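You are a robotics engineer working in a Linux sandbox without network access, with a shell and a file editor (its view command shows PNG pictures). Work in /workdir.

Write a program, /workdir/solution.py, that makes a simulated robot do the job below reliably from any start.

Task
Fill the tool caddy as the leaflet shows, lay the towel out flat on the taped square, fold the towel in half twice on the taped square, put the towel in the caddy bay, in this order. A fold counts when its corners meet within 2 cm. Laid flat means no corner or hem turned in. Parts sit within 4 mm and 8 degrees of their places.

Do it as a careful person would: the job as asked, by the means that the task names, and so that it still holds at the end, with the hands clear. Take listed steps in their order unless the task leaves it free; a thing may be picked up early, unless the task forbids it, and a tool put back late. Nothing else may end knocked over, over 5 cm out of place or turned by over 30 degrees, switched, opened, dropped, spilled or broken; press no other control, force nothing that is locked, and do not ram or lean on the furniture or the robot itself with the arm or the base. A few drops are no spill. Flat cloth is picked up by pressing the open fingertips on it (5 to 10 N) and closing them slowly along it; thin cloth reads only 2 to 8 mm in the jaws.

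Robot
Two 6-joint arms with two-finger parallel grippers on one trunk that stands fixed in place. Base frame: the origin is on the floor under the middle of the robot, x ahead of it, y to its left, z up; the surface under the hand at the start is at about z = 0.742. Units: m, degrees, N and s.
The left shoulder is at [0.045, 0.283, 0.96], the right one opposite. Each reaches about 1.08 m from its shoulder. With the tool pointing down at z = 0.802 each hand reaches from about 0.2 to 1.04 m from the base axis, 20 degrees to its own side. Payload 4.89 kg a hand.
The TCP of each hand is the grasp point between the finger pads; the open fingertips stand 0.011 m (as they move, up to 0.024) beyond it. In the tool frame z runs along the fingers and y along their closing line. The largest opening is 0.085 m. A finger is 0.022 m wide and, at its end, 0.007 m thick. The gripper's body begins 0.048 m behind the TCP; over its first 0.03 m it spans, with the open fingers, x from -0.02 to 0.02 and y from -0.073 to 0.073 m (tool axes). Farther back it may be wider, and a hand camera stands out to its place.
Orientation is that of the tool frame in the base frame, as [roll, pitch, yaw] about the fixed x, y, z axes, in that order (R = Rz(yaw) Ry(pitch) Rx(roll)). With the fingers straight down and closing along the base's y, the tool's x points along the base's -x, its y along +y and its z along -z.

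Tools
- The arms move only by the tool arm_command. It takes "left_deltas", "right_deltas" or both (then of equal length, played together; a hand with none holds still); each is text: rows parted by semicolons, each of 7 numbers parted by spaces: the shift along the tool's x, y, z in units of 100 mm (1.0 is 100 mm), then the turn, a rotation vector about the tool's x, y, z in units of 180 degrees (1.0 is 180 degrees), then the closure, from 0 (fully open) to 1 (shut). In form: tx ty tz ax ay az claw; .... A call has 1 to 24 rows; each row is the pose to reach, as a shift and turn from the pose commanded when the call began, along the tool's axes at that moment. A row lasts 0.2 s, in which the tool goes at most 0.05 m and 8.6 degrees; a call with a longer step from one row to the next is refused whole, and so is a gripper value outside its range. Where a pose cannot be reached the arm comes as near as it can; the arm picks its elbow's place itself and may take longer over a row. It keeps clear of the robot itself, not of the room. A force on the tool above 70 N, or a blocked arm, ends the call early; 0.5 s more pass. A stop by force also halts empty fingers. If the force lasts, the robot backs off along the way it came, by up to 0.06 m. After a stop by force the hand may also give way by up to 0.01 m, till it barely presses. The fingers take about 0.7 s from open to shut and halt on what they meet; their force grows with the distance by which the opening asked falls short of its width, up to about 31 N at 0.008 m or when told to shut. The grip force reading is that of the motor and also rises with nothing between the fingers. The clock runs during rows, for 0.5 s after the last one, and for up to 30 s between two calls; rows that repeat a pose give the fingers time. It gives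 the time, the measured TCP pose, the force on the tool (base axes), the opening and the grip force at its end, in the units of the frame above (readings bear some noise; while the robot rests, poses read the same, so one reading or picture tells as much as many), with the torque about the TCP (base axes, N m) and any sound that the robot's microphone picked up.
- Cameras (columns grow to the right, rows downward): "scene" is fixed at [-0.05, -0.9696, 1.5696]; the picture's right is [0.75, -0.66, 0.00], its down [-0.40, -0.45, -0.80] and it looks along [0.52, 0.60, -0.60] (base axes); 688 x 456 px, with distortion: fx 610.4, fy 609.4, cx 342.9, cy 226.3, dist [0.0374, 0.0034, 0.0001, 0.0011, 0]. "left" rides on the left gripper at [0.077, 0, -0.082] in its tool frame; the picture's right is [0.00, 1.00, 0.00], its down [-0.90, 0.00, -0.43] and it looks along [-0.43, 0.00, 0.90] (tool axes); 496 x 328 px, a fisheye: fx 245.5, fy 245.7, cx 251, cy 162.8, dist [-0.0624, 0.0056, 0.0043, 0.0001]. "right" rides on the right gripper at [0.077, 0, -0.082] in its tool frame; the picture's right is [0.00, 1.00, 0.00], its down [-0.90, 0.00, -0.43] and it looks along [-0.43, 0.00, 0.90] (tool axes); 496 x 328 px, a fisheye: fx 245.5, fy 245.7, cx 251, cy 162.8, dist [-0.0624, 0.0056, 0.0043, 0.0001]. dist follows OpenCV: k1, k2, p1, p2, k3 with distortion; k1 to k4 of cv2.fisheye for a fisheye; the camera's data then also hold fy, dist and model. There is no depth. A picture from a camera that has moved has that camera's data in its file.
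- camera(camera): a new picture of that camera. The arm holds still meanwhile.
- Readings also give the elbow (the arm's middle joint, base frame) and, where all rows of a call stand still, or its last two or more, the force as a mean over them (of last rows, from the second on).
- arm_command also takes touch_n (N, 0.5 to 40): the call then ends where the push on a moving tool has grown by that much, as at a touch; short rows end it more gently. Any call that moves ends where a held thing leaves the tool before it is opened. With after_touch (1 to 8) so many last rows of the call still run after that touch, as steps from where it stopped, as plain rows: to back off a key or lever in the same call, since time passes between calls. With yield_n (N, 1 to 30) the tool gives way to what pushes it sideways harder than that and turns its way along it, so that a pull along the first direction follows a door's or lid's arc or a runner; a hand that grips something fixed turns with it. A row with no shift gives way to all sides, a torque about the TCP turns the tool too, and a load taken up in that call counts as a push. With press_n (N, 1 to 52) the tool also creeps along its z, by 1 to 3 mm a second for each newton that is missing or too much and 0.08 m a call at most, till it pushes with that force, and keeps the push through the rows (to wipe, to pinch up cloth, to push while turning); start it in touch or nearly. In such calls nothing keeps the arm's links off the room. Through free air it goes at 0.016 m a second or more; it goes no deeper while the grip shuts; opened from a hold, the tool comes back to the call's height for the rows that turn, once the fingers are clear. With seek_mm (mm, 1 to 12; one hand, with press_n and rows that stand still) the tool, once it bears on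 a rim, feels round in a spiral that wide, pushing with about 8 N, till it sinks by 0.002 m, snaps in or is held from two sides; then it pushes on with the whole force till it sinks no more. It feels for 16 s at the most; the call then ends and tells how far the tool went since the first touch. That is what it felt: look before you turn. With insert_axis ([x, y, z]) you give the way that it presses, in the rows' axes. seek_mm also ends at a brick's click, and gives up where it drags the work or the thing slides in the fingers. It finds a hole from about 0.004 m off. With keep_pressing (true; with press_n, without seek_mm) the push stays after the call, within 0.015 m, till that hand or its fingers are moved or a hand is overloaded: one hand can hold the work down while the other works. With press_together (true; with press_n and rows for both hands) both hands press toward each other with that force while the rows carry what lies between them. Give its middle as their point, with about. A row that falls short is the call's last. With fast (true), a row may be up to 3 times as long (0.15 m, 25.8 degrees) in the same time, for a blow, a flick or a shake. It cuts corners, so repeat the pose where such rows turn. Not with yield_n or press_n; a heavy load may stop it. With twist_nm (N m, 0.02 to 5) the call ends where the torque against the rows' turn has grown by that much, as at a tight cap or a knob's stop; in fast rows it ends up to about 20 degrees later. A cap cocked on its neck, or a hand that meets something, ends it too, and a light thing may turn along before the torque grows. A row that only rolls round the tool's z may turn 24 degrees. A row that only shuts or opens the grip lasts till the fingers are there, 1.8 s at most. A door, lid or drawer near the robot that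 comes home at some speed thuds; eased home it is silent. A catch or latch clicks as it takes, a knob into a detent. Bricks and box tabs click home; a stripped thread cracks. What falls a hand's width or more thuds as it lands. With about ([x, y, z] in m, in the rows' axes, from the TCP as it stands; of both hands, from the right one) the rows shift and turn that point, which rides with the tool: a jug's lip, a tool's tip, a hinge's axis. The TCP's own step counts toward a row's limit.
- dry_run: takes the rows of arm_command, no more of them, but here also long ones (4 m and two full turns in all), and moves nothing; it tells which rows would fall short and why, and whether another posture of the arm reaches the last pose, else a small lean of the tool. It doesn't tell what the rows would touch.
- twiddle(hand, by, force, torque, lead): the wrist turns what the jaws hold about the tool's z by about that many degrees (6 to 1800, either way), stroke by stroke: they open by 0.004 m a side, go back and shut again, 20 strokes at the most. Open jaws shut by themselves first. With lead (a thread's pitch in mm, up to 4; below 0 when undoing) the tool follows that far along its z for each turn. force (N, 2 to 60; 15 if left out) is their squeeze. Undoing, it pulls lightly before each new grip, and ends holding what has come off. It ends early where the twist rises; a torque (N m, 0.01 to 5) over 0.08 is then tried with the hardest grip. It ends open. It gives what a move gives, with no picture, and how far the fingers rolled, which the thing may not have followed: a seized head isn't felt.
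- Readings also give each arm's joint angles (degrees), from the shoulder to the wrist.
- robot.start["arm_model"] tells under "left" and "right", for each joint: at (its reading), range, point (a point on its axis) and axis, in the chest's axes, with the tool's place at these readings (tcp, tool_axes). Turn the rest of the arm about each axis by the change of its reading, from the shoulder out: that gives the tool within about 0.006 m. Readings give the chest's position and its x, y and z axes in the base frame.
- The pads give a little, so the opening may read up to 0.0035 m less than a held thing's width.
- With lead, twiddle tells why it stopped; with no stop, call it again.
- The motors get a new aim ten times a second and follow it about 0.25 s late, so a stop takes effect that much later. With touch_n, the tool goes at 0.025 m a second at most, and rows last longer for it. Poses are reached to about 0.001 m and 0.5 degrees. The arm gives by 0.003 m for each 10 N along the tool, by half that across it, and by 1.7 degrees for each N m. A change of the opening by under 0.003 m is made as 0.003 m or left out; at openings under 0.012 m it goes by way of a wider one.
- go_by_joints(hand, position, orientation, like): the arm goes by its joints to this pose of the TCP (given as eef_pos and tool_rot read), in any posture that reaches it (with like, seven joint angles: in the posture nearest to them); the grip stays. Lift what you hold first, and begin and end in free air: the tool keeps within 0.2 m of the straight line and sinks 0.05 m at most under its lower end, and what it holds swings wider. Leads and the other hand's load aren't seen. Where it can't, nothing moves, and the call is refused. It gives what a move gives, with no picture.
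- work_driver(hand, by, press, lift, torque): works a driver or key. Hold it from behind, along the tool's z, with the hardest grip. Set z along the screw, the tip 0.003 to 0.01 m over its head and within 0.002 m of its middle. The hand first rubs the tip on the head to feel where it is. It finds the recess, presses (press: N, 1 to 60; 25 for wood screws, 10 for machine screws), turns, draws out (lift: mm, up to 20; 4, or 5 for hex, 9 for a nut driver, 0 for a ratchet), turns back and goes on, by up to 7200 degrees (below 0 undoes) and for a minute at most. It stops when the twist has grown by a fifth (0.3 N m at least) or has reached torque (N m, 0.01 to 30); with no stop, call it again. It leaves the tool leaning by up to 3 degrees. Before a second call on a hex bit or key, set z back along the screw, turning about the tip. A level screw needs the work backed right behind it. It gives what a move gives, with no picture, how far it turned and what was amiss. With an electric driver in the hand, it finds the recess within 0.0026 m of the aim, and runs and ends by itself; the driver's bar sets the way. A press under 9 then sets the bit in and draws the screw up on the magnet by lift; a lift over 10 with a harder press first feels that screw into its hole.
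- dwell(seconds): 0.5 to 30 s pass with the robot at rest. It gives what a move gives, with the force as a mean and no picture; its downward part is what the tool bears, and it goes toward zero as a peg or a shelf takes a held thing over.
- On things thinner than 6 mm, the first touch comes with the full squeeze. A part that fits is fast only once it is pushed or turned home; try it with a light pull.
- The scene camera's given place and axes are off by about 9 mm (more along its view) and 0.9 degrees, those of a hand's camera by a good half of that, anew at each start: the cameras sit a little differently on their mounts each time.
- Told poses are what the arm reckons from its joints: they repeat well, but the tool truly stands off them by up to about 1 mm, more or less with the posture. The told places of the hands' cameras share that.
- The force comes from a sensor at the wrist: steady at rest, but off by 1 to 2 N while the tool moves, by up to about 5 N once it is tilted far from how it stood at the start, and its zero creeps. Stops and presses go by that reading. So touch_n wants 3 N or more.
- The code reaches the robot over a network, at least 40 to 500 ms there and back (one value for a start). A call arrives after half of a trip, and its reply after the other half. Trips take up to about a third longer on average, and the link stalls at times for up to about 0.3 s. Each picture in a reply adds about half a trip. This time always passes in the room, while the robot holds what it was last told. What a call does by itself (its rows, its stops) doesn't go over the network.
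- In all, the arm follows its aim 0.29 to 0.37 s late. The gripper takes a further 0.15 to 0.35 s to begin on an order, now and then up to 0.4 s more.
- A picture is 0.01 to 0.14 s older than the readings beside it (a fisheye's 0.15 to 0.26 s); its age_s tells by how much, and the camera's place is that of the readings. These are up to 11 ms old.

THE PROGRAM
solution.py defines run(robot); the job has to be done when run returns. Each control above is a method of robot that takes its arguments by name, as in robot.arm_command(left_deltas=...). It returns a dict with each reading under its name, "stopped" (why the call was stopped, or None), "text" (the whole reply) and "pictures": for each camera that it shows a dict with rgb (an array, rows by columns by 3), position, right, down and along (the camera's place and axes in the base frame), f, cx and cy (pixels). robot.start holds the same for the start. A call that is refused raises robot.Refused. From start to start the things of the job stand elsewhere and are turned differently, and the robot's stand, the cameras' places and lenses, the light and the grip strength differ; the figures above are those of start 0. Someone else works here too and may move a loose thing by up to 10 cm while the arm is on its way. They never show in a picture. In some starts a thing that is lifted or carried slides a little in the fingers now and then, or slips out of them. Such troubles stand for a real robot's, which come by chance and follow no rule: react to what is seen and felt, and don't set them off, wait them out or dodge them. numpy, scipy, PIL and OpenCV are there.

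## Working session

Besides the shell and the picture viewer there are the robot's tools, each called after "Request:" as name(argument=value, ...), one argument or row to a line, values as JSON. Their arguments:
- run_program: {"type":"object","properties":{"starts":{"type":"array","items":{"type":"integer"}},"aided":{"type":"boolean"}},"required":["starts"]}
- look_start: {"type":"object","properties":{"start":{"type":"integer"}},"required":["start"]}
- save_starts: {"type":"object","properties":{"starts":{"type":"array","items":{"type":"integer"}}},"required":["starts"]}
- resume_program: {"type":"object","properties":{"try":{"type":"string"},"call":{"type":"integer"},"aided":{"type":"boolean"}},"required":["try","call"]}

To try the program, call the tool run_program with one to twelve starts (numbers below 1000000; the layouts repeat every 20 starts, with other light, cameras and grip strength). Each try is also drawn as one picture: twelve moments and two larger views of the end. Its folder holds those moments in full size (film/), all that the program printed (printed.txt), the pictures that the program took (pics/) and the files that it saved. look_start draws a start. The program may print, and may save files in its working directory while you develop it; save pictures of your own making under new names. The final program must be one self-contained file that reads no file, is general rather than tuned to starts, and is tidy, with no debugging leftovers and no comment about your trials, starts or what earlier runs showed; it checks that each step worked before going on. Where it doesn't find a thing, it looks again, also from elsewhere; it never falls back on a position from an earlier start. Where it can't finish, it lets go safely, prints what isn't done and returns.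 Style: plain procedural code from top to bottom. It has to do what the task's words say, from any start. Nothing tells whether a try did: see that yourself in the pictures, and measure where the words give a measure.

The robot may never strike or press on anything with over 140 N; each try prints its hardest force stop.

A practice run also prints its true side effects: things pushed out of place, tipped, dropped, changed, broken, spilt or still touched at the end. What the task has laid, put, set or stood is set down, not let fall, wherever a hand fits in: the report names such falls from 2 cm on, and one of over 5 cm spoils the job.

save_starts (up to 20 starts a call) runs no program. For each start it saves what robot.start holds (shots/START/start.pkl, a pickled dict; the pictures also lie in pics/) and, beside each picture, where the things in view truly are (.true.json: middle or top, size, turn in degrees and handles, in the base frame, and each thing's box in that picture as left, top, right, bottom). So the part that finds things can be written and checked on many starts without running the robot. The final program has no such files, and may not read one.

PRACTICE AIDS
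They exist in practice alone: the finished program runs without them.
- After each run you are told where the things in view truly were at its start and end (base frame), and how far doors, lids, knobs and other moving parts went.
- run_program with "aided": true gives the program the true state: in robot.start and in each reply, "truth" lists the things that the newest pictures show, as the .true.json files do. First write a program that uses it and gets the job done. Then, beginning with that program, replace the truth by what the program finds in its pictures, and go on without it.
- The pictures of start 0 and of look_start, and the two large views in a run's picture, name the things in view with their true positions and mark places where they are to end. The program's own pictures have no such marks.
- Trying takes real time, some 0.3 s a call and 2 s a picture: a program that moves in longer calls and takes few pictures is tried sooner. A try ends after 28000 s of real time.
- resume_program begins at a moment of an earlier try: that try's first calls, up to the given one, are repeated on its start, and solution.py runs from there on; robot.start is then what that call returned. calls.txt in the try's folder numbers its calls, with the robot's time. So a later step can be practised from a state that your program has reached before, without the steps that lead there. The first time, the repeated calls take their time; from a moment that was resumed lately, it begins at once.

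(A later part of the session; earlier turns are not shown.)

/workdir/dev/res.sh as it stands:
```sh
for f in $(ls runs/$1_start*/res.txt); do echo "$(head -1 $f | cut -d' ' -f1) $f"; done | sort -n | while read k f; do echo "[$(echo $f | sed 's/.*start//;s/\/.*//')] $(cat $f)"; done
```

Request:
run_program(
  starts=[180,182,184,186,187,189,191,193,194,195,197,198],
  aided=true,
)

```text
start 180: the program ran to its end; ended at 171 s after 94 calls; force stops 2, the hardest at 79 N; side effects: none; picture: runs/033_start180/film.png
truly, at the start (base frame, m): tool caddy middle [0.571, -0.225, 0.756], turned -93.0 degrees; agate mortar middle [0.483, -0.423, 0.761], turned -94.0 degrees; brass sieve middle [0.556, -0.428, 0.76], turned -94.0 degrees; agate pestle middle [0.614, -0.432, 0.783], turned -94.0 degrees; powder brush middle [0.664, -0.436, 0.797], turned -94.0 degrees; micro spatula middle [0.715, -0.439, 0.802], turned -94.0 degrees; towel middle [0.616, 0.096, 0.76], its own corners [[0.59, 0.02, 0.743], [0.549, 0.112, 0.743], [0.603, 0.226, 0.743], [0.725, 0.074, 0.743]], 30% lying open; taped square top [0.65, 0.16, 0.742], turned -90.0 degrees; caddy bay top [0.534, -0.223, 0.746], turned -93.0 degrees; white drying tray middle [0.596, -0.431, 0.754], turned -94.0 degrees; grinding kit leaflet middle [0.891, -0.361, 0.875], turned -95.0 degrees
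truly, at the end (base frame, m): tool caddy middle [0.571, -0.225, 0.756], turned -93.0 degrees; agate mortar middle [0.483, -0.423, 0.761], turned -94.0 degrees; brass sieve middle [0.556, -0.428, 0.76], turned -94.0 degrees; agate pestle middle [0.614, -0.432, 0.783], turned -94.0 degrees; powder brush middle [0.664, -0.436, 0.797], turned -94.0 degrees; micro spatula middle [0.715, -0.439, 0.802], turned -94.0 degrees; towel middle [0.621, 0.16, 0.754], its own corners [[0.582, 0.224, 0.749], [0.569, 0.16, 0.746], [0.571, 0.246, 0.749], [0.563, 0.169, 0.754]], 27% lying open; taped square top [0.65, 0.16, 0.742], turned -90.0 degrees; caddy bay top [0.534, -0.223, 0.746], turned -93.0 degrees; white drying tray middle [0.596, -0.431, 0.754], turned -94.0 degrees

start 182: the program ran to its end; ended at 63 s after 39 calls; force stops 0; side effects: none; picture: runs/033_start182/film.png
truly, at the start (base frame, m): tool caddy middle [0.447, -0.068, 0.756], turned -161.0 degrees; agate mortar middle [0.327, -0.325, 0.761], turned -90.0 degrees; brass sieve middle [0.4, -0.325, 0.76], turned -90.0 degrees; agate pestle middle [0.458, -0.325, 0.783], turned -90.0 degrees; powder brush middle [0.509, -0.325, 0.797], turned -90.0 degrees; micro spatula middle [0.56, -0.325, 0.802], turned -90.0 degrees; towel middle [0.4, 0.183, 0.759], its own corners [[0.331, 0.112, 0.743], [0.33, 0.197, 0.762], [0.423, 0.341, 0.743], [0.489, 0.111, 0.764]], 33% lying open; taped square top [0.5, 0.26, 0.742], turned -90.0 degrees; caddy bay top [0.435, -0.034, 0.746], turned -161.0 degrees; grinding kit leaflet middle [0.755, -0.2, 0.875], turned -98.0 degrees; white drying tray middle [0.44, -0.325, 0.754], turned -90.0 degrees
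truly, at the end (base frame, m): tool caddy middle [0.447, -0.068, 0.756], turned -161.0 degrees; agate mortar middle [0.327, -0.325, 0.761], turned -90.0 degrees; brass sieve middle [0.4, -0.325, 0.76], turned -90.0 degrees; agate pestle middle [0.458, -0.325, 0.783], turned -90.0 degrees; powder brush middle [0.509, -0.325, 0.797], turned -90.0 degrees; micro spatula middle [0.56, -0.325, 0.802], turned -90.0 degrees; towel middle [0.518, 0.276, 0.744], its own corners [[0.352, 0.127, 0.743], [0.358, 0.412, 0.75], [0.645, 0.425, 0.743], [0.646, 0.134, 0.743]], 80% lying open; taped square top [0.5, 0.26, 0.742], turned -90.0 degrees; caddy bay top [0.435, -0.034, 0.746], turned -161.0 degrees; white drying tray middle [0.44, -0.325, 0.754], turned -90.0 degrees; grinding kit leaflet middle [0.755, -0.2, 0.875], turned -98.0 degrees

start 184: the program ran to its end; ended at 148 s after 78 calls; force stops 2, the hardest at 78 N; side effects: none; picture: runs/033_start184/film.png
truly, at the start (base frame, m): tool caddy middle [0.491, -0.206, 0.756], turned -103.0 degrees; agate mortar middle [0.377, -0.425, 0.761], turned -90.0 degrees; brass sieve middle [0.45, -0.425, 0.76], turned -90.0 degrees; agate pestle middle [0.508, -0.425, 0.783], turned -90.0 degrees; powder brush middle [0.559, -0.425, 0.797], turned -90.0 degrees; micro spatula middle [0.61, -0.425, 0.802], turned -90.0 degrees; towel middle [0.442, 0.036, 0.759], its own corners [[0.397, -0.03, 0.743], [0.421, 0.098, 0.753], [0.436, 0.19, 0.743], [0.553, -0.023, 0.743]], 32% lying open; taped square top [0.55, 0.16, 0.742], turned -90.0 degrees; caddy bay top [0.455, -0.198, 0.746], turned -103.0 degrees; grinding kit leaflet middle [0.807, -0.232, 0.875], turned -91.0 degrees; white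 drying tray middle [0.49, -0.425, 0.754], turned -90.0 degrees
truly, at the end (base frame, m): tool caddy middle [0.491, -0.206, 0.756], turned -103.0 degrees; agate mortar middle [0.377, -0.425, 0.761], turned -90.0 degrees; brass sieve middle [0.45, -0.425, 0.76], turned -90.0 degrees; agate pestle middle [0.508, -0.425, 0.783], turned -90.0 degrees; powder brush middle [0.559, -0.425, 0.797], turned -90.0 degrees; micro spatula middle [0.61, -0.425, 0.802], turned -90.0 degrees; towel middle [0.465, 0.091, 0.748], its own corners [[0.474, -0.03, 0.743], [0.491, 0.136, 0.755], [0.515, 0.113, 0.754], [0.465, -0.025, 0.744]], 26% lying open; taped square top [0.55, 0.16, 0.742], turned -90.0 degrees; caddy bay top [0.455, -0.198, 0.746], turned -103.0 degrees; grinding kit leaflet middle [0.807, -0.232, 0.875], turned -91.0 degrees

start 186: the program ran to its end; ended at 157 s after 92 calls; force stops 3, the hardest at 79 N; side effects: none; picture: runs/033_start186/film.png
truly, at the start (base frame, m): tool caddy middle [0.627, -0.119, 0.756], turned -92.0 degrees; agate mortar middle [0.485, -0.328, 0.761], turned -91.0 degrees; brass sieve middle [0.558, -0.329, 0.76], turned -91.0 degrees; agate pestle middle [0.616, -0.329, 0.783], turned -91.0 degrees; powder brush middle [0.667, -0.33, 0.797], turned -91.0 degrees; micro spatula middle [0.718, -0.33, 0.802], turned -91.0 degrees; towel middle [0.572, 0.261, 0.759], its own corners [[0.525, 0.195, 0.743], [0.511, 0.3, 0.743], [0.59, 0.402, 0.743], [0.658, 0.211, 0.743]], 32% lying open; taped square top [0.65, 0.26, 0.742], turned -90.0 degrees; caddy bay top [0.591, -0.117, 0.746], turned -92.0 degrees; white drying tray middle [0.598, -0.329, 0.754], turned -91.0 degrees; grinding kit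 leaflet middle [0.914, -0.254, 0.875], turned -93.0 degrees
truly, at the end (base frame, m): tool caddy middle [0.627, -0.119, 0.756], turned -92.0 degrees; agate mortar middle [0.485, -0.328, 0.761], turned -91.0 degrees; brass sieve middle [0.558, -0.329, 0.76], turned -91.0 degrees; agate pestle middle [0.616, -0.329, 0.783], turned -91.0 degrees; powder brush middle [0.667, -0.33, 0.797], turned -91.0 degrees; micro spatula middle [0.718, -0.33, 0.802], turned -91.0 degrees; towel middle [0.556, 0.255, 0.759], its own corners [[0.479, 0.281, 0.751], [0.447, 0.275, 0.743], [0.472, 0.207, 0.743], [0.489, 0.277, 0.75]], 17% lying open; taped square top [0.65, 0.26, 0.742], turned -90.0 degrees; caddy bay top [0.591, -0.117, 0.746], turned -92.0 degrees

start 187: the program ran to its end; ended at 65 s after 38 calls; force stops 0; side effects: none; picture: runs/033_start187/film.png
truly, at the start (base frame, m): tool caddy middle [0.609, -0.26, 0.756], turned -100.0 degrees; agate mortar middle [0.486, -0.478, 0.761], turned -88.0 degrees; brass sieve middle [0.559, -0.475, 0.76], turned -88.0 degrees; agate pestle middle [0.617, -0.473, 0.783], turned -88.0 degrees; powder brush middle [0.668, -0.471, 0.797], turned -88.0 degrees; micro spatula middle [0.719, -0.469, 0.802], turned -88.0 degrees; towel middle [0.59, 0.035, 0.759], its own corners [[0.546, -0.03, 0.743], [0.525, 0.073, 0.756], [0.586, 0.193, 0.744], [0.682, -0.026, 0.743]], 32% lying open; taped square top [0.65, 0.11, 0.742], turned -90.0 degrees; caddy bay top [0.573, -0.253, 0.746], turned -100.0 degrees; white drying tray middle [0.599, -0.474, 0.754], turned -88.0 degrees; grinding kit leaflet middle [0.918, -0.371, 0.875], turned -95.0 degrees
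truly, at the end (base frame, m): tool caddy middle [0.609, -0.26, 0.756], turned -100.0 degrees; agate mortar middle [0.486, -0.478, 0.761], turned -88.0 degrees; brass sieve middle [0.559, -0.475, 0.76], turned -88.0 degrees; agate pestle middle [0.617, -0.473, 0.783], turned -88.0 degrees; powder brush middle [0.668, -0.471, 0.797], turned -88.0 degrees; micro spatula middle [0.719, -0.469, 0.802], turned -88.0 degrees; towel middle [0.702, 0.095, 0.75], its own corners [[0.646, -0.01, 0.743], [0.604, 0.159, 0.743], [0.829, 0.276, 0.743], [0.825, 0.001, 0.746]], 62% lying open; taped square top [0.65, 0.11, 0.742], turned -90.0 degrees; caddy bay top [0.573, -0.253, 0.746], turned -100.0 degrees; white drying tray middle [0.599, -0.474, 0.754], turned -88.0 degrees

start 189: the program ran to its end; ended at 159 s after 98 calls; force stops 0; side effects: none; picture: runs/033_start189/film.png
truly, at the start (base frame, m): tool caddy middle [0.519, -0.186, 0.756], turned -90.0 degrees; agate mortar middle [0.377, -0.375, 0.761], turned -90.0 degrees; brass sieve middle [0.45, -0.375, 0.76], turned -90.0 degrees; agate pestle middle [0.508, -0.375, 0.783], turned -90.0 degrees; powder brush middle [0.559, -0.375, 0.797], turned -90.0 degrees; micro spatula middle [0.61, -0.375, 0.802], turned -90.0 degrees; towel middle [0.508, 0.109, 0.759], its own corners [[0.457, 0.018, 0.743], [0.424, 0.132, 0.746], [0.51, 0.276, 0.743], [0.615, 0.039, 0.743]], 35% lying open; taped square top [0.55, 0.21, 0.742], turned -90.0 degrees; caddy bay top [0.482, -0.186, 0.746], turned -90.0 degrees; white drying tray middle [0.49, -0.375, 0.754], turned -90.0 degrees; grinding kit leaflet middle [0.831, -0.22, 0.875], turned -77.0 degrees
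truly, at the end (base frame, m): tool caddy middle [0.519, -0.186, 0.756], turned -90.0 degrees; agate mortar middle [0.377, -0.375, 0.761], turned -90.0 degrees; brass sieve middle [0.45, -0.375, 0.76], turned -90.0 degrees; agate pestle middle [0.508, -0.375, 0.783], turned -90.0 degrees; powder brush middle [0.559, -0.375, 0.797], turned -90.0 degrees; micro spatula middle [0.61, -0.375, 0.802], turned -90.0 degrees; towel middle [0.529, 0.214, 0.747], its own corners [[0.543, 0.331, 0.746], [0.562, 0.318, 0.743], [0.561, 0.314, 0.747], [0.573, 0.301, 0.743]], 27% lying open; taped square top [0.55, 0.21, 0.742], turned -90.0 degrees; caddy bay top [0.482, -0.186, 0.746], turned -90.0 degrees

start 191: the program ran to its end; ended at 184 s after 96 calls; force stops 2, the hardest at 77 N; side effects: none; picture: runs/033_start191/film.png
truly, at the start (base frame, m): tool caddy middle [0.515, -0.129, 0.756], turned -91.0 degrees; agate mortar middle [0.427, -0.325, 0.761], turned -90.0 degrees; brass sieve middle [0.5, -0.325, 0.76], turned -90.0 degrees; agate pestle middle [0.558, -0.325, 0.783], turned -90.0 degrees; powder brush middle [0.609, -0.325, 0.797], turned -90.0 degrees; micro spatula middle [0.66, -0.325, 0.802], turned -90.0 degrees; towel middle [0.481, 0.194, 0.756], its own corners [[0.422, 0.122, 0.743], [0.408, 0.22, 0.743], [0.466, 0.35, 0.743], [0.635, 0.174, 0.744]], 37% lying open; taped square top [0.6, 0.26, 0.742], turned -90.0 degrees; caddy bay top [0.479, -0.128, 0.746], turned -91.0 degrees; grinding kit leaflet middle [0.865, -0.227, 0.875], turned -89.0 degrees; white drying tray middle [0.54, -0.325, 0.754], turned -90.0 degrees
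truly, at the end (base frame, m): tool caddy middle [0.515, -0.129, 0.756], turned -91.0 degrees; agate mortar middle [0.427, -0.325, 0.761], turned -90.0 degrees; brass sieve middle [0.5, -0.325, 0.76], turned -90.0 degrees; agate pestle middle [0.558, -0.325, 0.783], turned -90.0 degrees; powder brush middle [0.609, -0.325, 0.797], turned -90.0 degrees; micro spatula middle [0.66, -0.325, 0.802], turned -90.0 degrees; towel middle [0.551, 0.303, 0.753], its own corners [[0.564, 0.384, 0.752], [0.507, 0.216, 0.743], [0.563, 0.251, 0.743], [0.583, 0.377, 0.751]], 26% lying open; taped square top [0.6, 0.26, 0.742], turned -90.0 degrees; caddy bay top [0.479, -0.128, 0.746], turned -91.0 degrees; white drying tray middle [0.54, -0.325, 0.754], turned -90.0 degrees

start 193: the program ran to its end; ended at 121 s after 69 calls; force stops 0; side effects: none; picture: runs/033_start193/film.png
truly, at the start (base frame, m): tool caddy middle [0.474, -0.273, 0.756], turned -83.0 degrees; agate mortar middle [0.377, -0.475, 0.761], turned -90.0 degrees; brass sieve middle [0.45, -0.475, 0.76], turned -90.0 degrees; agate pestle middle [0.508, -0.475, 0.783], turned -90.0 degrees; powder brush middle [0.559, -0.475, 0.797], turned -90.0 degrees; micro spatula middle [0.61, -0.475, 0.802], turned -90.0 degrees; towel middle [0.453, 0.022, 0.758], its own corners [[0.393, -0.031, 0.743], [0.412, 0.093, 0.767], [0.476, 0.177, 0.743], [0.557, -0.067, 0.743]], 34% lying open; taped square top [0.55, 0.11, 0.742], turned -90.0 degrees; caddy bay top [0.437, -0.277, 0.746], turned -83.0 degrees; grinding kit leaflet middle [0.802, -0.349, 0.875], turned -94.0 degrees; white drying tray middle [0.49, -0.475, 0.754], turned -90.0 degrees
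truly, at the end (base frame, m): tool caddy middle [0.474, -0.273, 0.756], turned -83.0 degrees; agate mortar middle [0.377, -0.475, 0.761], turned -90.0 degrees; brass sieve middle [0.45, -0.475, 0.76], turned -90.0 degrees; agate pestle middle [0.508, -0.475, 0.783], turned -90.0 degrees; powder brush middle [0.559, -0.475, 0.797], turned -90.0 degrees; micro spatula middle [0.61, -0.475, 0.802], turned -90.0 degrees; towel middle [0.515, 0.155, 0.745], its own corners [[0.387, 0.097, 0.755], [0.632, 0.239, 0.754], [0.601, 0.298, 0.752], [0.352, 0.143, 0.755]], 46% lying open; taped square top [0.55, 0.11, 0.742], turned -90.0 degrees; caddy bay top [0.437, -0.277, 0.746], turned -83.0 degrees; white drying tray middle [0.49, -0.475, 0.754], turned -90.0 degrees

start 194: the program ran to its end; ended at 156 s after 93 calls; force stops 3, the hardest at 80 N; side effects: none; picture: runs/033_start194/film.png
truly, at the start (base frame, m): tool caddy middle [0.587, -0.17, 0.756], turned -87.0 degrees; agate mortar middle [0.475, -0.381, 0.761], turned -86.0 degrees; brass sieve middle [0.548, -0.375, 0.76], turned -86.0 degrees; agate pestle middle [0.606, -0.371, 0.783], turned -86.0 degrees; powder brush middle [0.656, -0.367, 0.797], turned -86.0 degrees; micro spatula middle [0.707, -0.363, 0.802], turned -86.0 degrees; towel middle [0.594, 0.152, 0.758], its own corners [[0.543, 0.095, 0.743], [0.514, 0.178, 0.744], [0.6, 0.307, 0.743], [0.693, 0.071, 0.743]], 32% lying open; taped square top [0.65, 0.21, 0.742], turned -90.0 degrees; caddy bay top [0.55, -0.172, 0.746], turned -87.0 degrees; white drying tray middle [0.588, -0.372, 0.754], turned -86.0 degrees; grinding kit leaflet middle [0.915, -0.261, 0.875], turned -79.0 degrees
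truly, at the end (base frame, m): tool caddy middle [0.587, -0.17, 0.756], turned -87.0 degrees; agate mortar middle [0.475, -0.381, 0.761], turned -86.0 degrees; brass sieve middle [0.548, -0.375, 0.76], turned -86.0 degrees; agate pestle middle [0.606, -0.371, 0.783], turned -86.0 degrees; powder brush middle [0.656, -0.367, 0.797], turned -86.0 degrees; micro spatula middle [0.707, -0.363, 0.802], turned -86.0 degrees; towel middle [0.525, 0.302, 0.754], its own corners [[0.578, 0.294, 0.746], [0.499, 0.226, 0.746], [0.52, 0.218, 0.743], [0.551, 0.297, 0.749]], 25% lying open; taped square top [0.65, 0.21, 0.742], turned -90.0 degrees; caddy bay top [0.55, -0.172, 0.746], turned -87.0 degrees

start 195: the program ran to its end; ended at 164 s after 97 calls; force stops 1, the hardest at 75 N; side effects: none; picture: runs/033_start195/film.png
truly, at the start (base frame, m): tool caddy middle [0.485, -0.073, 0.756], turned -90.0 degrees; agate mortar middle [0.38, -0.28, 0.761], turned -85.0 degrees; brass sieve middle [0.452, -0.273, 0.76], turned -85.0 degrees; agate pestle middle [0.51, -0.268, 0.783], turned -85.0 degrees; powder brush middle [0.561, -0.263, 0.797], turned -85.0 degrees; micro spatula middle [0.612, -0.259, 0.802], turned -85.0 degrees; towel middle [0.524, 0.289, 0.759], its own corners [[0.472, 0.219, 0.743], [0.515, 0.357, 0.744], [0.541, 0.442, 0.743], [0.606, 0.214, 0.743]], 30% lying open; taped square top [0.55, 0.31, 0.742], turned -90.0 degrees; caddy bay top [0.448, -0.073, 0.746], turned -90.0 degrees; white drying tray middle [0.492, -0.269, 0.754], turned -85.0 degrees; grinding kit leaflet middle [0.797, -0.072, 0.875], turned -83.0 degrees
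truly, at the end (base frame, m): tool caddy middle [0.485, -0.073, 0.756], turned -90.0 degrees; agate mortar middle [0.38, -0.28, 0.761], turned -85.0 degrees; brass sieve middle [0.452, -0.273, 0.76], turned -85.0 degrees; agate pestle middle [0.51, -0.268, 0.783], turned -85.0 degrees; powder brush middle [0.561, -0.263, 0.797], turned -85.0 degrees; micro spatula middle [0.612, -0.259, 0.802], turned -85.0 degrees; towel middle [0.498, 0.24, 0.749], its own corners [[0.651, 0.248, 0.743], [0.538, 0.182, 0.749], [0.514, 0.154, 0.745], [0.634, 0.221, 0.75]], 37% lying open; taped square top [0.55, 0.31, 0.742], turned -90.0 degrees; caddy bay top [0.448, -0.073, 0.746], turned -90.0 degrees; white drying tray middle [0.492, -0.269, 0.754], turned -85.0 degrees; grinding kit leaflet middle [0.818, -0.073, 0.875], turned -88.0 degrees

start 197: the program ran to its end; ended at 148 s after 82 calls; force stops 1, the hardest at 70 N; side effects: none; picture: runs/033_start197/film.png
truly, at the start (base frame, m): tool caddy middle [0.656, -0.13, 0.756], turned -86.0 degrees; agate mortar middle [0.527, -0.325, 0.761], turned -90.0 degrees; brass sieve middle [0.6, -0.325, 0.76], turned -90.0 degrees; agate pestle middle [0.658, -0.325, 0.783], turned -90.0 degrees; powder brush middle [0.709, -0.325, 0.797], turned -90.0 degrees; micro spatula middle [0.76, -0.325, 0.802], turned -90.0 degrees; towel middle [0.584, 0.196, 0.758], its own corners [[0.53, 0.137, 0.743], [0.538, 0.246, 0.762], [0.601, 0.358, 0.743], [0.66, 0.127, 0.743]], 32% lying open; taped square top [0.7, 0.26, 0.742], turned -90.0 degrees; caddy bay top [0.62, -0.132, 0.746], turned -86.0 degrees; white drying tray middle [0.64, -0.325, 0.754], turned -90.0 degrees; grinding kit leaflet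 middle [0.998, -0.183, 0.875], turned -104.0 degrees
truly, at the end (base frame, m): tool caddy middle [0.656, -0.13, 0.756], turned -86.0 degrees; agate mortar middle [0.527, -0.325, 0.761], turned -90.0 degrees; brass sieve middle [0.6, -0.325, 0.76], turned -90.0 degrees; agate pestle middle [0.658, -0.325, 0.783], turned -90.0 degrees; powder brush middle [0.709, -0.325, 0.797], turned -90.0 degrees; micro spatula middle [0.76, -0.325, 0.802], turned -90.0 degrees; towel middle [0.711, 0.338, 0.751], its own corners [[0.73, 0.446, 0.781], [0.749, 0.442, 0.744], [0.753, 0.439, 0.743], [0.722, 0.414, 0.768]], 24% lying open; taped square top [0.7, 0.26, 0.742], turned -90.0 degrees; caddy bay top [0.62, -0.132, 0.746], turned -86.0 degrees

start 198: the program ran to its end; ended at 71 s after 39 calls; force stops 0; side effects: none; picture: runs/033_start198/film.png
truly, at the start (base frame, m): tool caddy middle [0.602, -0.076, 0.756], turned -89.0 degrees; agate mortar middle [0.48, -0.279, 0.761], turned -91.0 degrees; brass sieve middle [0.553, -0.28, 0.76], turned -91.0 degrees; agate pestle middle [0.611, -0.281, 0.783], turned -91.0 degrees; powder brush middle [0.662, -0.282, 0.797], turned -91.0 degrees; micro spatula middle [0.713, -0.282, 0.802], turned -91.0 degrees; towel middle [0.532, 0.275, 0.758], its own corners [[0.473, 0.214, 0.743], [0.475, 0.334, 0.756], [0.536, 0.43, 0.743], [0.63, 0.195, 0.743]], 33% lying open; taped square top [0.65, 0.31, 0.742], turned -90.0 degrees; caddy bay top [0.566, -0.077, 0.746], turned -89.0 degrees; white drying tray middle [0.593, -0.281, 0.754], turned -91.0 degrees; grinding kit leaflet middle [0.928, -0.083, 0.875], turned -99.0 degrees
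truly, at the end (base frame, m): tool caddy middle [0.602, -0.076, 0.756], turned -89.0 degrees; agate mortar middle [0.48, -0.279, 0.761], turned -91.0 degrees; brass sieve middle [0.553, -0.28, 0.76], turned -91.0 degrees; agate pestle middle [0.611, -0.281, 0.783], turned -91.0 degrees; powder brush middle [0.662, -0.282, 0.797], turned -91.0 degrees; micro spatula middle [0.713, -0.282, 0.802], turned -91.0 degrees; towel middle [0.651, 0.337, 0.745], its own corners [[0.473, 0.195, 0.744], [0.497, 0.482, 0.743], [0.804, 0.487, 0.744], [0.821, 0.209, 0.743]], 85% lying open; taped square top [0.65, 0.31, 0.742], turned -90.0 degrees; caddy bay top [0.566, -0.077, 0.746], turned -89.0 degrees; white drying tray middle [0.593, -0.281, 0.754], turned -91.0 degrees
```

```bash
cd /workdir; bash dev/res.sh 033 | cut -c1-170; grep -h -i "force on\|stopped\|blocked\|above 70" runs/033_start*/log.txt | cut -c1-330 | head -14
```

```text
[182] 0 far under
lay 01:285 12:287 23:291 03:294 z[1,8,1,1] open 0.80 top 13 [18,-15,3]
[189] 1 near under
lay 01:292 12:320 23:292 03:312 z[1,1,1,1] open 0.93 top 15 [9,-2,1]
  grab [29,29]
  back1  0[-201,146,148] 1[-197,-141,149] 2[25,-154,14] 3[27,137,15] l[-206,-108,148] r[-206,111,149]
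  there1 0[4,136,24] 1[7,-151,27] 2[29,-155,14] 3[22,136,15] l[-3,-120,25] r[-2,101,25]
  ONCE [-5,1,1] [-4,0,2] 01:290 12:5 23:291 03:4 z[3,2,1,1] open 0.47 top 27
  grab 1 [49,64] 165
  back2  0[12,104,9] 1[-166,70,140] 2[-161,74,114] 3[27,65,2] l[-175,51,116] r[-175,-50,116]
  there2 0[13,105,6] 1[-2,72,48] 2[0,80,24] 3[27,65,2] l[-12,52,26] r[-14,-51,24]
FAILED Unfinished('an arm was stopped on its way')
[184] 2 far flip
lay 01:288 12:348 23:286 03:348 z[1,1,1,2] open 0.97 top 14 [21,-6,1]
  grab [28,28]
  back1  0[30,-156,1] 1[-5,125,1] 2[-197,147,146] 3[-197,-142,148] l[-204,109,148] r[-205,-108,147]
  there1 0[51,-154,1] 1[2,134,1] 2[-28,126,23] 3[9,-158,26] l[-31,88,24] r[-3,-127,26]
  ONCE [9,-8,0] [-9,-2,2] 01:291 12:12 23:285 03:9 z[1,1,1,3] open 0.49 top 18
  grab 1 [56,0] 163
  there2 0[-9,88,1] 1[-124,-32,14] 2[-128,4,13] 3[-6,78,3] l[-32,-62,6] r[-37,48,32]
FAILED Unfinished('an arm was stopped on its way')
[197] 3 near flip
lay 01:289 12:348 23:288 03:348 z[1,1,2,1] open 0.96 top 15 [17,-7,1]
  grab [31,37]
  back1  0[-200,143,148] 1[-197,-142,147] 2[36,-149,11] 3[23,142,15] l[-206,-108,148] r[-206,110,149]
  there1 0[2,139,24] 1[15,-148,23] 2[42,-150,11] 3[18,142,15] l[6,-115,24] r[-4,105,25]
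  ONCE [4,2,1] [19,-6,-10] 01:284 12:4 23:293 03:22 z[1,2,1,11] open 0.48 top 29
  grab -1 [68,0] 170
  there2 0[-51,98,25] 1[3,94,2] 2[5,90,1] 3[-37,75,9] l[-33,54,11] r[-33,-56,13]
FAILED Unfinished('an arm was stopped on its way')
[195] 4 far under
lay 01:289 12:346 23:288 03:343 z[1,1,1,2] open 0.94 top 17 [21,-7,1]
  grab [24,24]
  back1  0[32,-155,1] 1[2,127,1] 2[-196,141,147] 3[-198,-144,150] l[-205,108,149] r[-206,-111,148]
  there1 0[50,-153,1] 1[9,136,1] 2[-20,127,23] 3[13,-157,27] l[-24,92,24] r[1,-125,25]
  ONCE [-8,-6,2] [-7,0,2] 01:292 12:9 23:286 03:7 z[1,1,3,3] open 0.48 top 17
  grab 1 [40,64] 162
  back2  0[30,-114,1] 1[-178,-75,128] 2[-178,-72,133] 3[0,-123,12] l[-170,48,112] r[-182,-45,118]
  there2 0[34,-109,1] 1[-151,-103,138] 2[-152,-100,143] 3[6,-122,12] l[-142,22,119] r[-156,-74,127]
  NOT OK
  twice  0[0,0,1] 1[-130,-12,7] 2[-164,-27,3] 3[-27,-17,8] 
  SPREAD 166 top 0.777
[193] 5 near under
lay 01:289 12:347 23:284 03:345 z[1,1,1,1] open 0.96 top 15 [22,-8,1]
  grab [26,40]
  back1  0[-194,134,144] 1[-196,-139,148] 2[34,-156,10] 3[34,138,13] l[-205,-109,148] r[-205,109,148]
  there1 0[17,124,23] 1[14,-150,25] 2[39,-156,10] 3[29,137,13] l[5,-119,25] r[6,99,26]
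  ONCE [-67,3,2] [-57,-7,0] 01:283 12:66 23:293 03:57 z[13,12,10,13] open 0.46 top 19
[194] 6 far under
lay 01:291 12:350 23:288 03:341 z[4,2,1,1] open 0.97 top 15 [23,-4,2]
  grab [32,29]
  back1  0[38,-154,1] 1[36,137,10] 2[-197,142,147] 3[-194,-145,151] l[-206,109,148] r[-205,-108,148]
  there1 0[44,-155,1] 1[30,137,10] 2[16,131,24] 3[21,-152,28] l[8,98,24] r[9,-116,24]
  ONCE [23,-7,-5] [10,2,0] 01:293 12:24 23:283 03:9 z[1,6,1,1] open 0.49 top 16
  grab -1 [109,0] 163
  back2  0[74,40,154] 1[58,-70,7] 2[49,-61,1] 3[76,34,167] l[40,-58,271] r[40,48,300]
  there2 0[-45,-107,5] 1[60,-70,3] 2[45,-54,1] 3[-21,-116,7] l[25,-205,17] r[18,-89,44]
FAILED Unfinished('an arm was stopped on its way')
[180] 7 near under
lay 01:291 12:345 23:277 03:349 z[1,1,6,2] open 0.95 top 17 [18,9,2]
  grab [27,33]
  back1  0[-205,144,148] 1[-201,-144,150] 2[36,-151,8] 3[32,134,14] l[-205,-110,148] r[-206,110,149]
  there1 0[3,135,24] 1[11,-156,26] 2[43,-151,10] 3[23,133,15] l[6,-121,24] r[2,102,25]
  ONCE [1,-1,1] [16,-1,-6] 01:286 12:1 23:286 03:16 z[1,2,1,7] open 0.48 top 26
  grab -1 [201,201] 173
  back2  0[-155,-67,135] 1[5,-27,4] 2[-33,-103,7] 3[7,-34,11] l[-176,-31,125] r[-173,75,94]
  there2 0[-21,-64,24] 1[5,-26,4] 2[-33,-103,7] 3[8,-35,13] l[-47,-36,25] r[-46,78,24]
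  twice  0[-39,-53,7] 1[0,0,4] 2[-38,-77,7] 3[2,-11,12] 
  SPREAD 86 top 0.786
[187] 8 far flip
lay 01:174 12:253 23:275 03:179 z[1,1,1,4] open 0.62 top 37 [92,-33,2]
[198] 9 near flip
lay 01:288 12:307 23:278 03:348 z[2,1,2,1] open 0.85 top 26 [13,4,1]
[191] 10 far under
lay 01:289 12:346 23:294 03:350 z[1,1,1,3] open 0.97 top 11 [18,-5,2]
  grab [36,26]
  back1  0[28,-164,1] 1[37,126,1] 2[-196,146,145] 3[-200,-143,159] l[-204,111,147] r[-206,-111,148]
  there1 0[36,-165,1] 1[29,127,1] 2[15,128,22] 3[5,-161,35] l[6,94,23] r[1,-128,25]
  ONCE [-8,1,3] [9,4,0] 01:291 12:8 23:289 03:10 z[1,1,4,1] open 0.47 top 17
  grab -1 [50,0] 167
  back2  0[73,-85,206] 1[12,3,1] 2[-21,43,1] 3[87,-75,180] l[42,-59,278] r[40,49,304]
  there2 0[-89,-129,8] 1[12,3,1] 2[-50,-2,1] 3[-108,-117,8] l[-36,-109,12] r[-37,10,15]
  NOT OK
  twice  0[-123,-128,10] 1[0,0,1] 2[-66,-8,1] 3[-137,-114,9] 
  SPREAD 178 top 0.786
[186] 11 near under
lay 01:290 12:355 23:276 03:347 z[1,1,1,1] open 0.95 top 14 [19,3,1]
  grab [29,29]
  back1  0[-201,143,148] 1[-198,-143,147] 2[40,-149,5] 3[27,139,15] l[-205,-109,147] r[-205,108,148]
  there1 0[2,138,26] 1[17,-150,25] 2[45,-149,5] 3[20,138,16] l[9,-117,25] r[-1,105,25]
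  ONCE [3,-2,0] [13,-4,-7] 01:287 12:4 23:288 03:15 z[1,2,2,8] open 0.48 top 23
  grab -1 [61,0] 167
  back2  0[60,-101,298] 1[60,-92,20] 2[77,-74,17] 3[51,-75,278] l[41,-56,284] r[40,50,310]
  there2 0[67,-77,22] 1[101,-83,1] 2[93,-55,1] 3[50,-70,7] l[39,-53,10] r[33,63,40]
FAILED Unfinished('an arm was stopped on its way')
 34   53.2  149 spread             l [0.5266,0.2875,1.1264] F[0.1,-2.1,-0.4] gap 0.0024 g11 | r [0.5251,0.0926,1.1269] F[-0.1,2.2,-0.2] gap 0.0027 g7 {'touch_n': 3} ["stopped in row 9 (left hand): the force on the tool changed by as much as was asked; the commanded pose now lies on the row's line, as far along as the tool got"]
 74  134.9  339 pinch              l [0.4712,0.1808,0.7649] F[-1.4,1.2,0.3] gap 0.0528 g0 | r [0.5263,0.0879,0.7914] F[0.0,-0.2,1.4] gap 0.0525 g0  ['stops so far: 1, the hardest at 79 N', 'stopped in row 4 (right hand): the force on the tool passed its limit at 79 N (the readings are from after the stop) (hand on the other arm)
 77  139.8  357 pinch              l [0.4788,0.1844,0.7674] F[-0.1,0.2,3.0] T[0.04,0.06,0.01] R[-178.6,-5.1,119.7] gap 0.0201 g0 | r [0.5365,0.0932,0.7959] F[-0.9,-0.7,2.2] T[0.17,0.02,0.04] R[-178.8,4.0,-59.6] gap 0.0201 g0 {'press_n': 7} ['stops so far: 2, the hardest at 79 N', 'stopped in row 5 (left hand): the force on the t
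 32   46.0  136 spread             l [0.4014,0.3915,1.1253] F[-0.8,-1.4,-0.5] gap 0.0023 g21 | r [0.3998,0.1868,1.126] F[0.1,1.5,-0.1] gap 0.0023 g21 {'touch_n': 3} ["stopped in row 10 (right hand): the force on the tool changed by as much as was asked; the commanded pose now lies on the row's line, as far along as the tool got"
 31   48.8  128 spread             l [0.4249,0.3034,1.1259] F[0.1,-1.7,0.2] gap 0.0028 g8 | r [0.4251,0.0776,1.1257] F[0.2,1.1,0.6] gap 0.0028 g11 {'touch_n': 3} ["stopped in row 10 (right hand): the force on the tool changed by as much as was asked; the commanded pose now lies on the row's line, as far along as the tool got"]
 71  130.4  339 pinch              l [0.6027,0.2463,0.7638] F[0.4,-0.8,3.7] gap 0.0533 g1 | r [0.6665,0.1711,0.7925] F[-0.6,0.8,0.4] gap 0.0524 g0  ['stops so far: 1, the hardest at 78 N', 'stopped in row 4 (right hand): the force on the tool passed its limit at 78 N (the readings are from after the stop) (hand on the other arm)
 78  147.6  409 flip               l [0.3972,0.1079,0.8192] F[-0.3,-0.1,-1.0] gap 0.0493 g0 | r [0.4714,0.0214,0.8411] F[-1.0,2.1,0.1] gap 0.0505 g0  ['the left wrist leant on something, up to 35 N', 'hardest press of base, trunk or arm so far: 33 N', 'stops so far: 2, the hardest at 78 N', 'stopped in row 3 (right hand): the fo
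    raise Unfinished("an arm was stopped on its way")
prog.Unfinished: an arm was stopped on its way
## FAILED Unfinished('an arm was stopped on its way')
 35   51.8  140 spread             l [0.5249,0.3922,1.1261] F[0.2,-1.1,-0.1] gap 0.0029 g11 | r [0.5252,0.1877,1.126] F[-0.3,1.1,0.1] gap 0.0023 g36 {'touch_n': 3} ["stopped in row 11 (right hand): the force on the tool changed by as much as was asked; the commanded pose now lies on the row's line, as far along as the tool got"]
 75  127.6  308 pinch              l [0.4756,0.2745,0.7719] F[-1.2,1.6,-2.5] gap 0.0525 g0 | r [0.5232,0.1839,0.8018] F[0.8,1.0,2.0] gap 0.0516 g0  ['stops so far: 1, the hardest at 70 N', 'stopped in row 3 (left hand): the force on the tool passed its limit at 70 N (the readings are from after the stop) (hand on the other arm);
 84  143.1  371 under              l [0.5243,0.2696,1.05] F[-1.5,1.5,-15.3] gap 0.0041 g36 | r [0.5696,0.1738,1.0754] F[0.0,-2.2,19.5] gap 0.0000 g29  ['stops so far: 2, the hardest at 79 N', 'stopped in row 4 (left hand): the force on the tool passed its limit at 79 N (the readings are from after the stop) (hand on the other ar
 92  157.3  444 let_go_of_edge     l [0.5105,0.2684,0.8089] F[-0.2,0.3,-0.6] gap 0.0551 g0 | r [0.5611,0.1692,0.8389] F[-1.5,2.0,1.6] gap 0.0548 g0  ['stops so far: 3, the hardest at 79 N', 'stopped in row 3 (left hand): the force on the tool passed its limit at 73 N (the readings are from after the stop) (hand on the other arm)
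```

```bash
cd /workdir; python3 dev/show2.py 0.23 3 400 '033_start182:flat:-1' '033_start189:flat:-1' '033_start198:flat:-1' '033_start193:once:-1' '033_start197:once:-1' '033_start184:once:-1'
```

```text
(no output)
```

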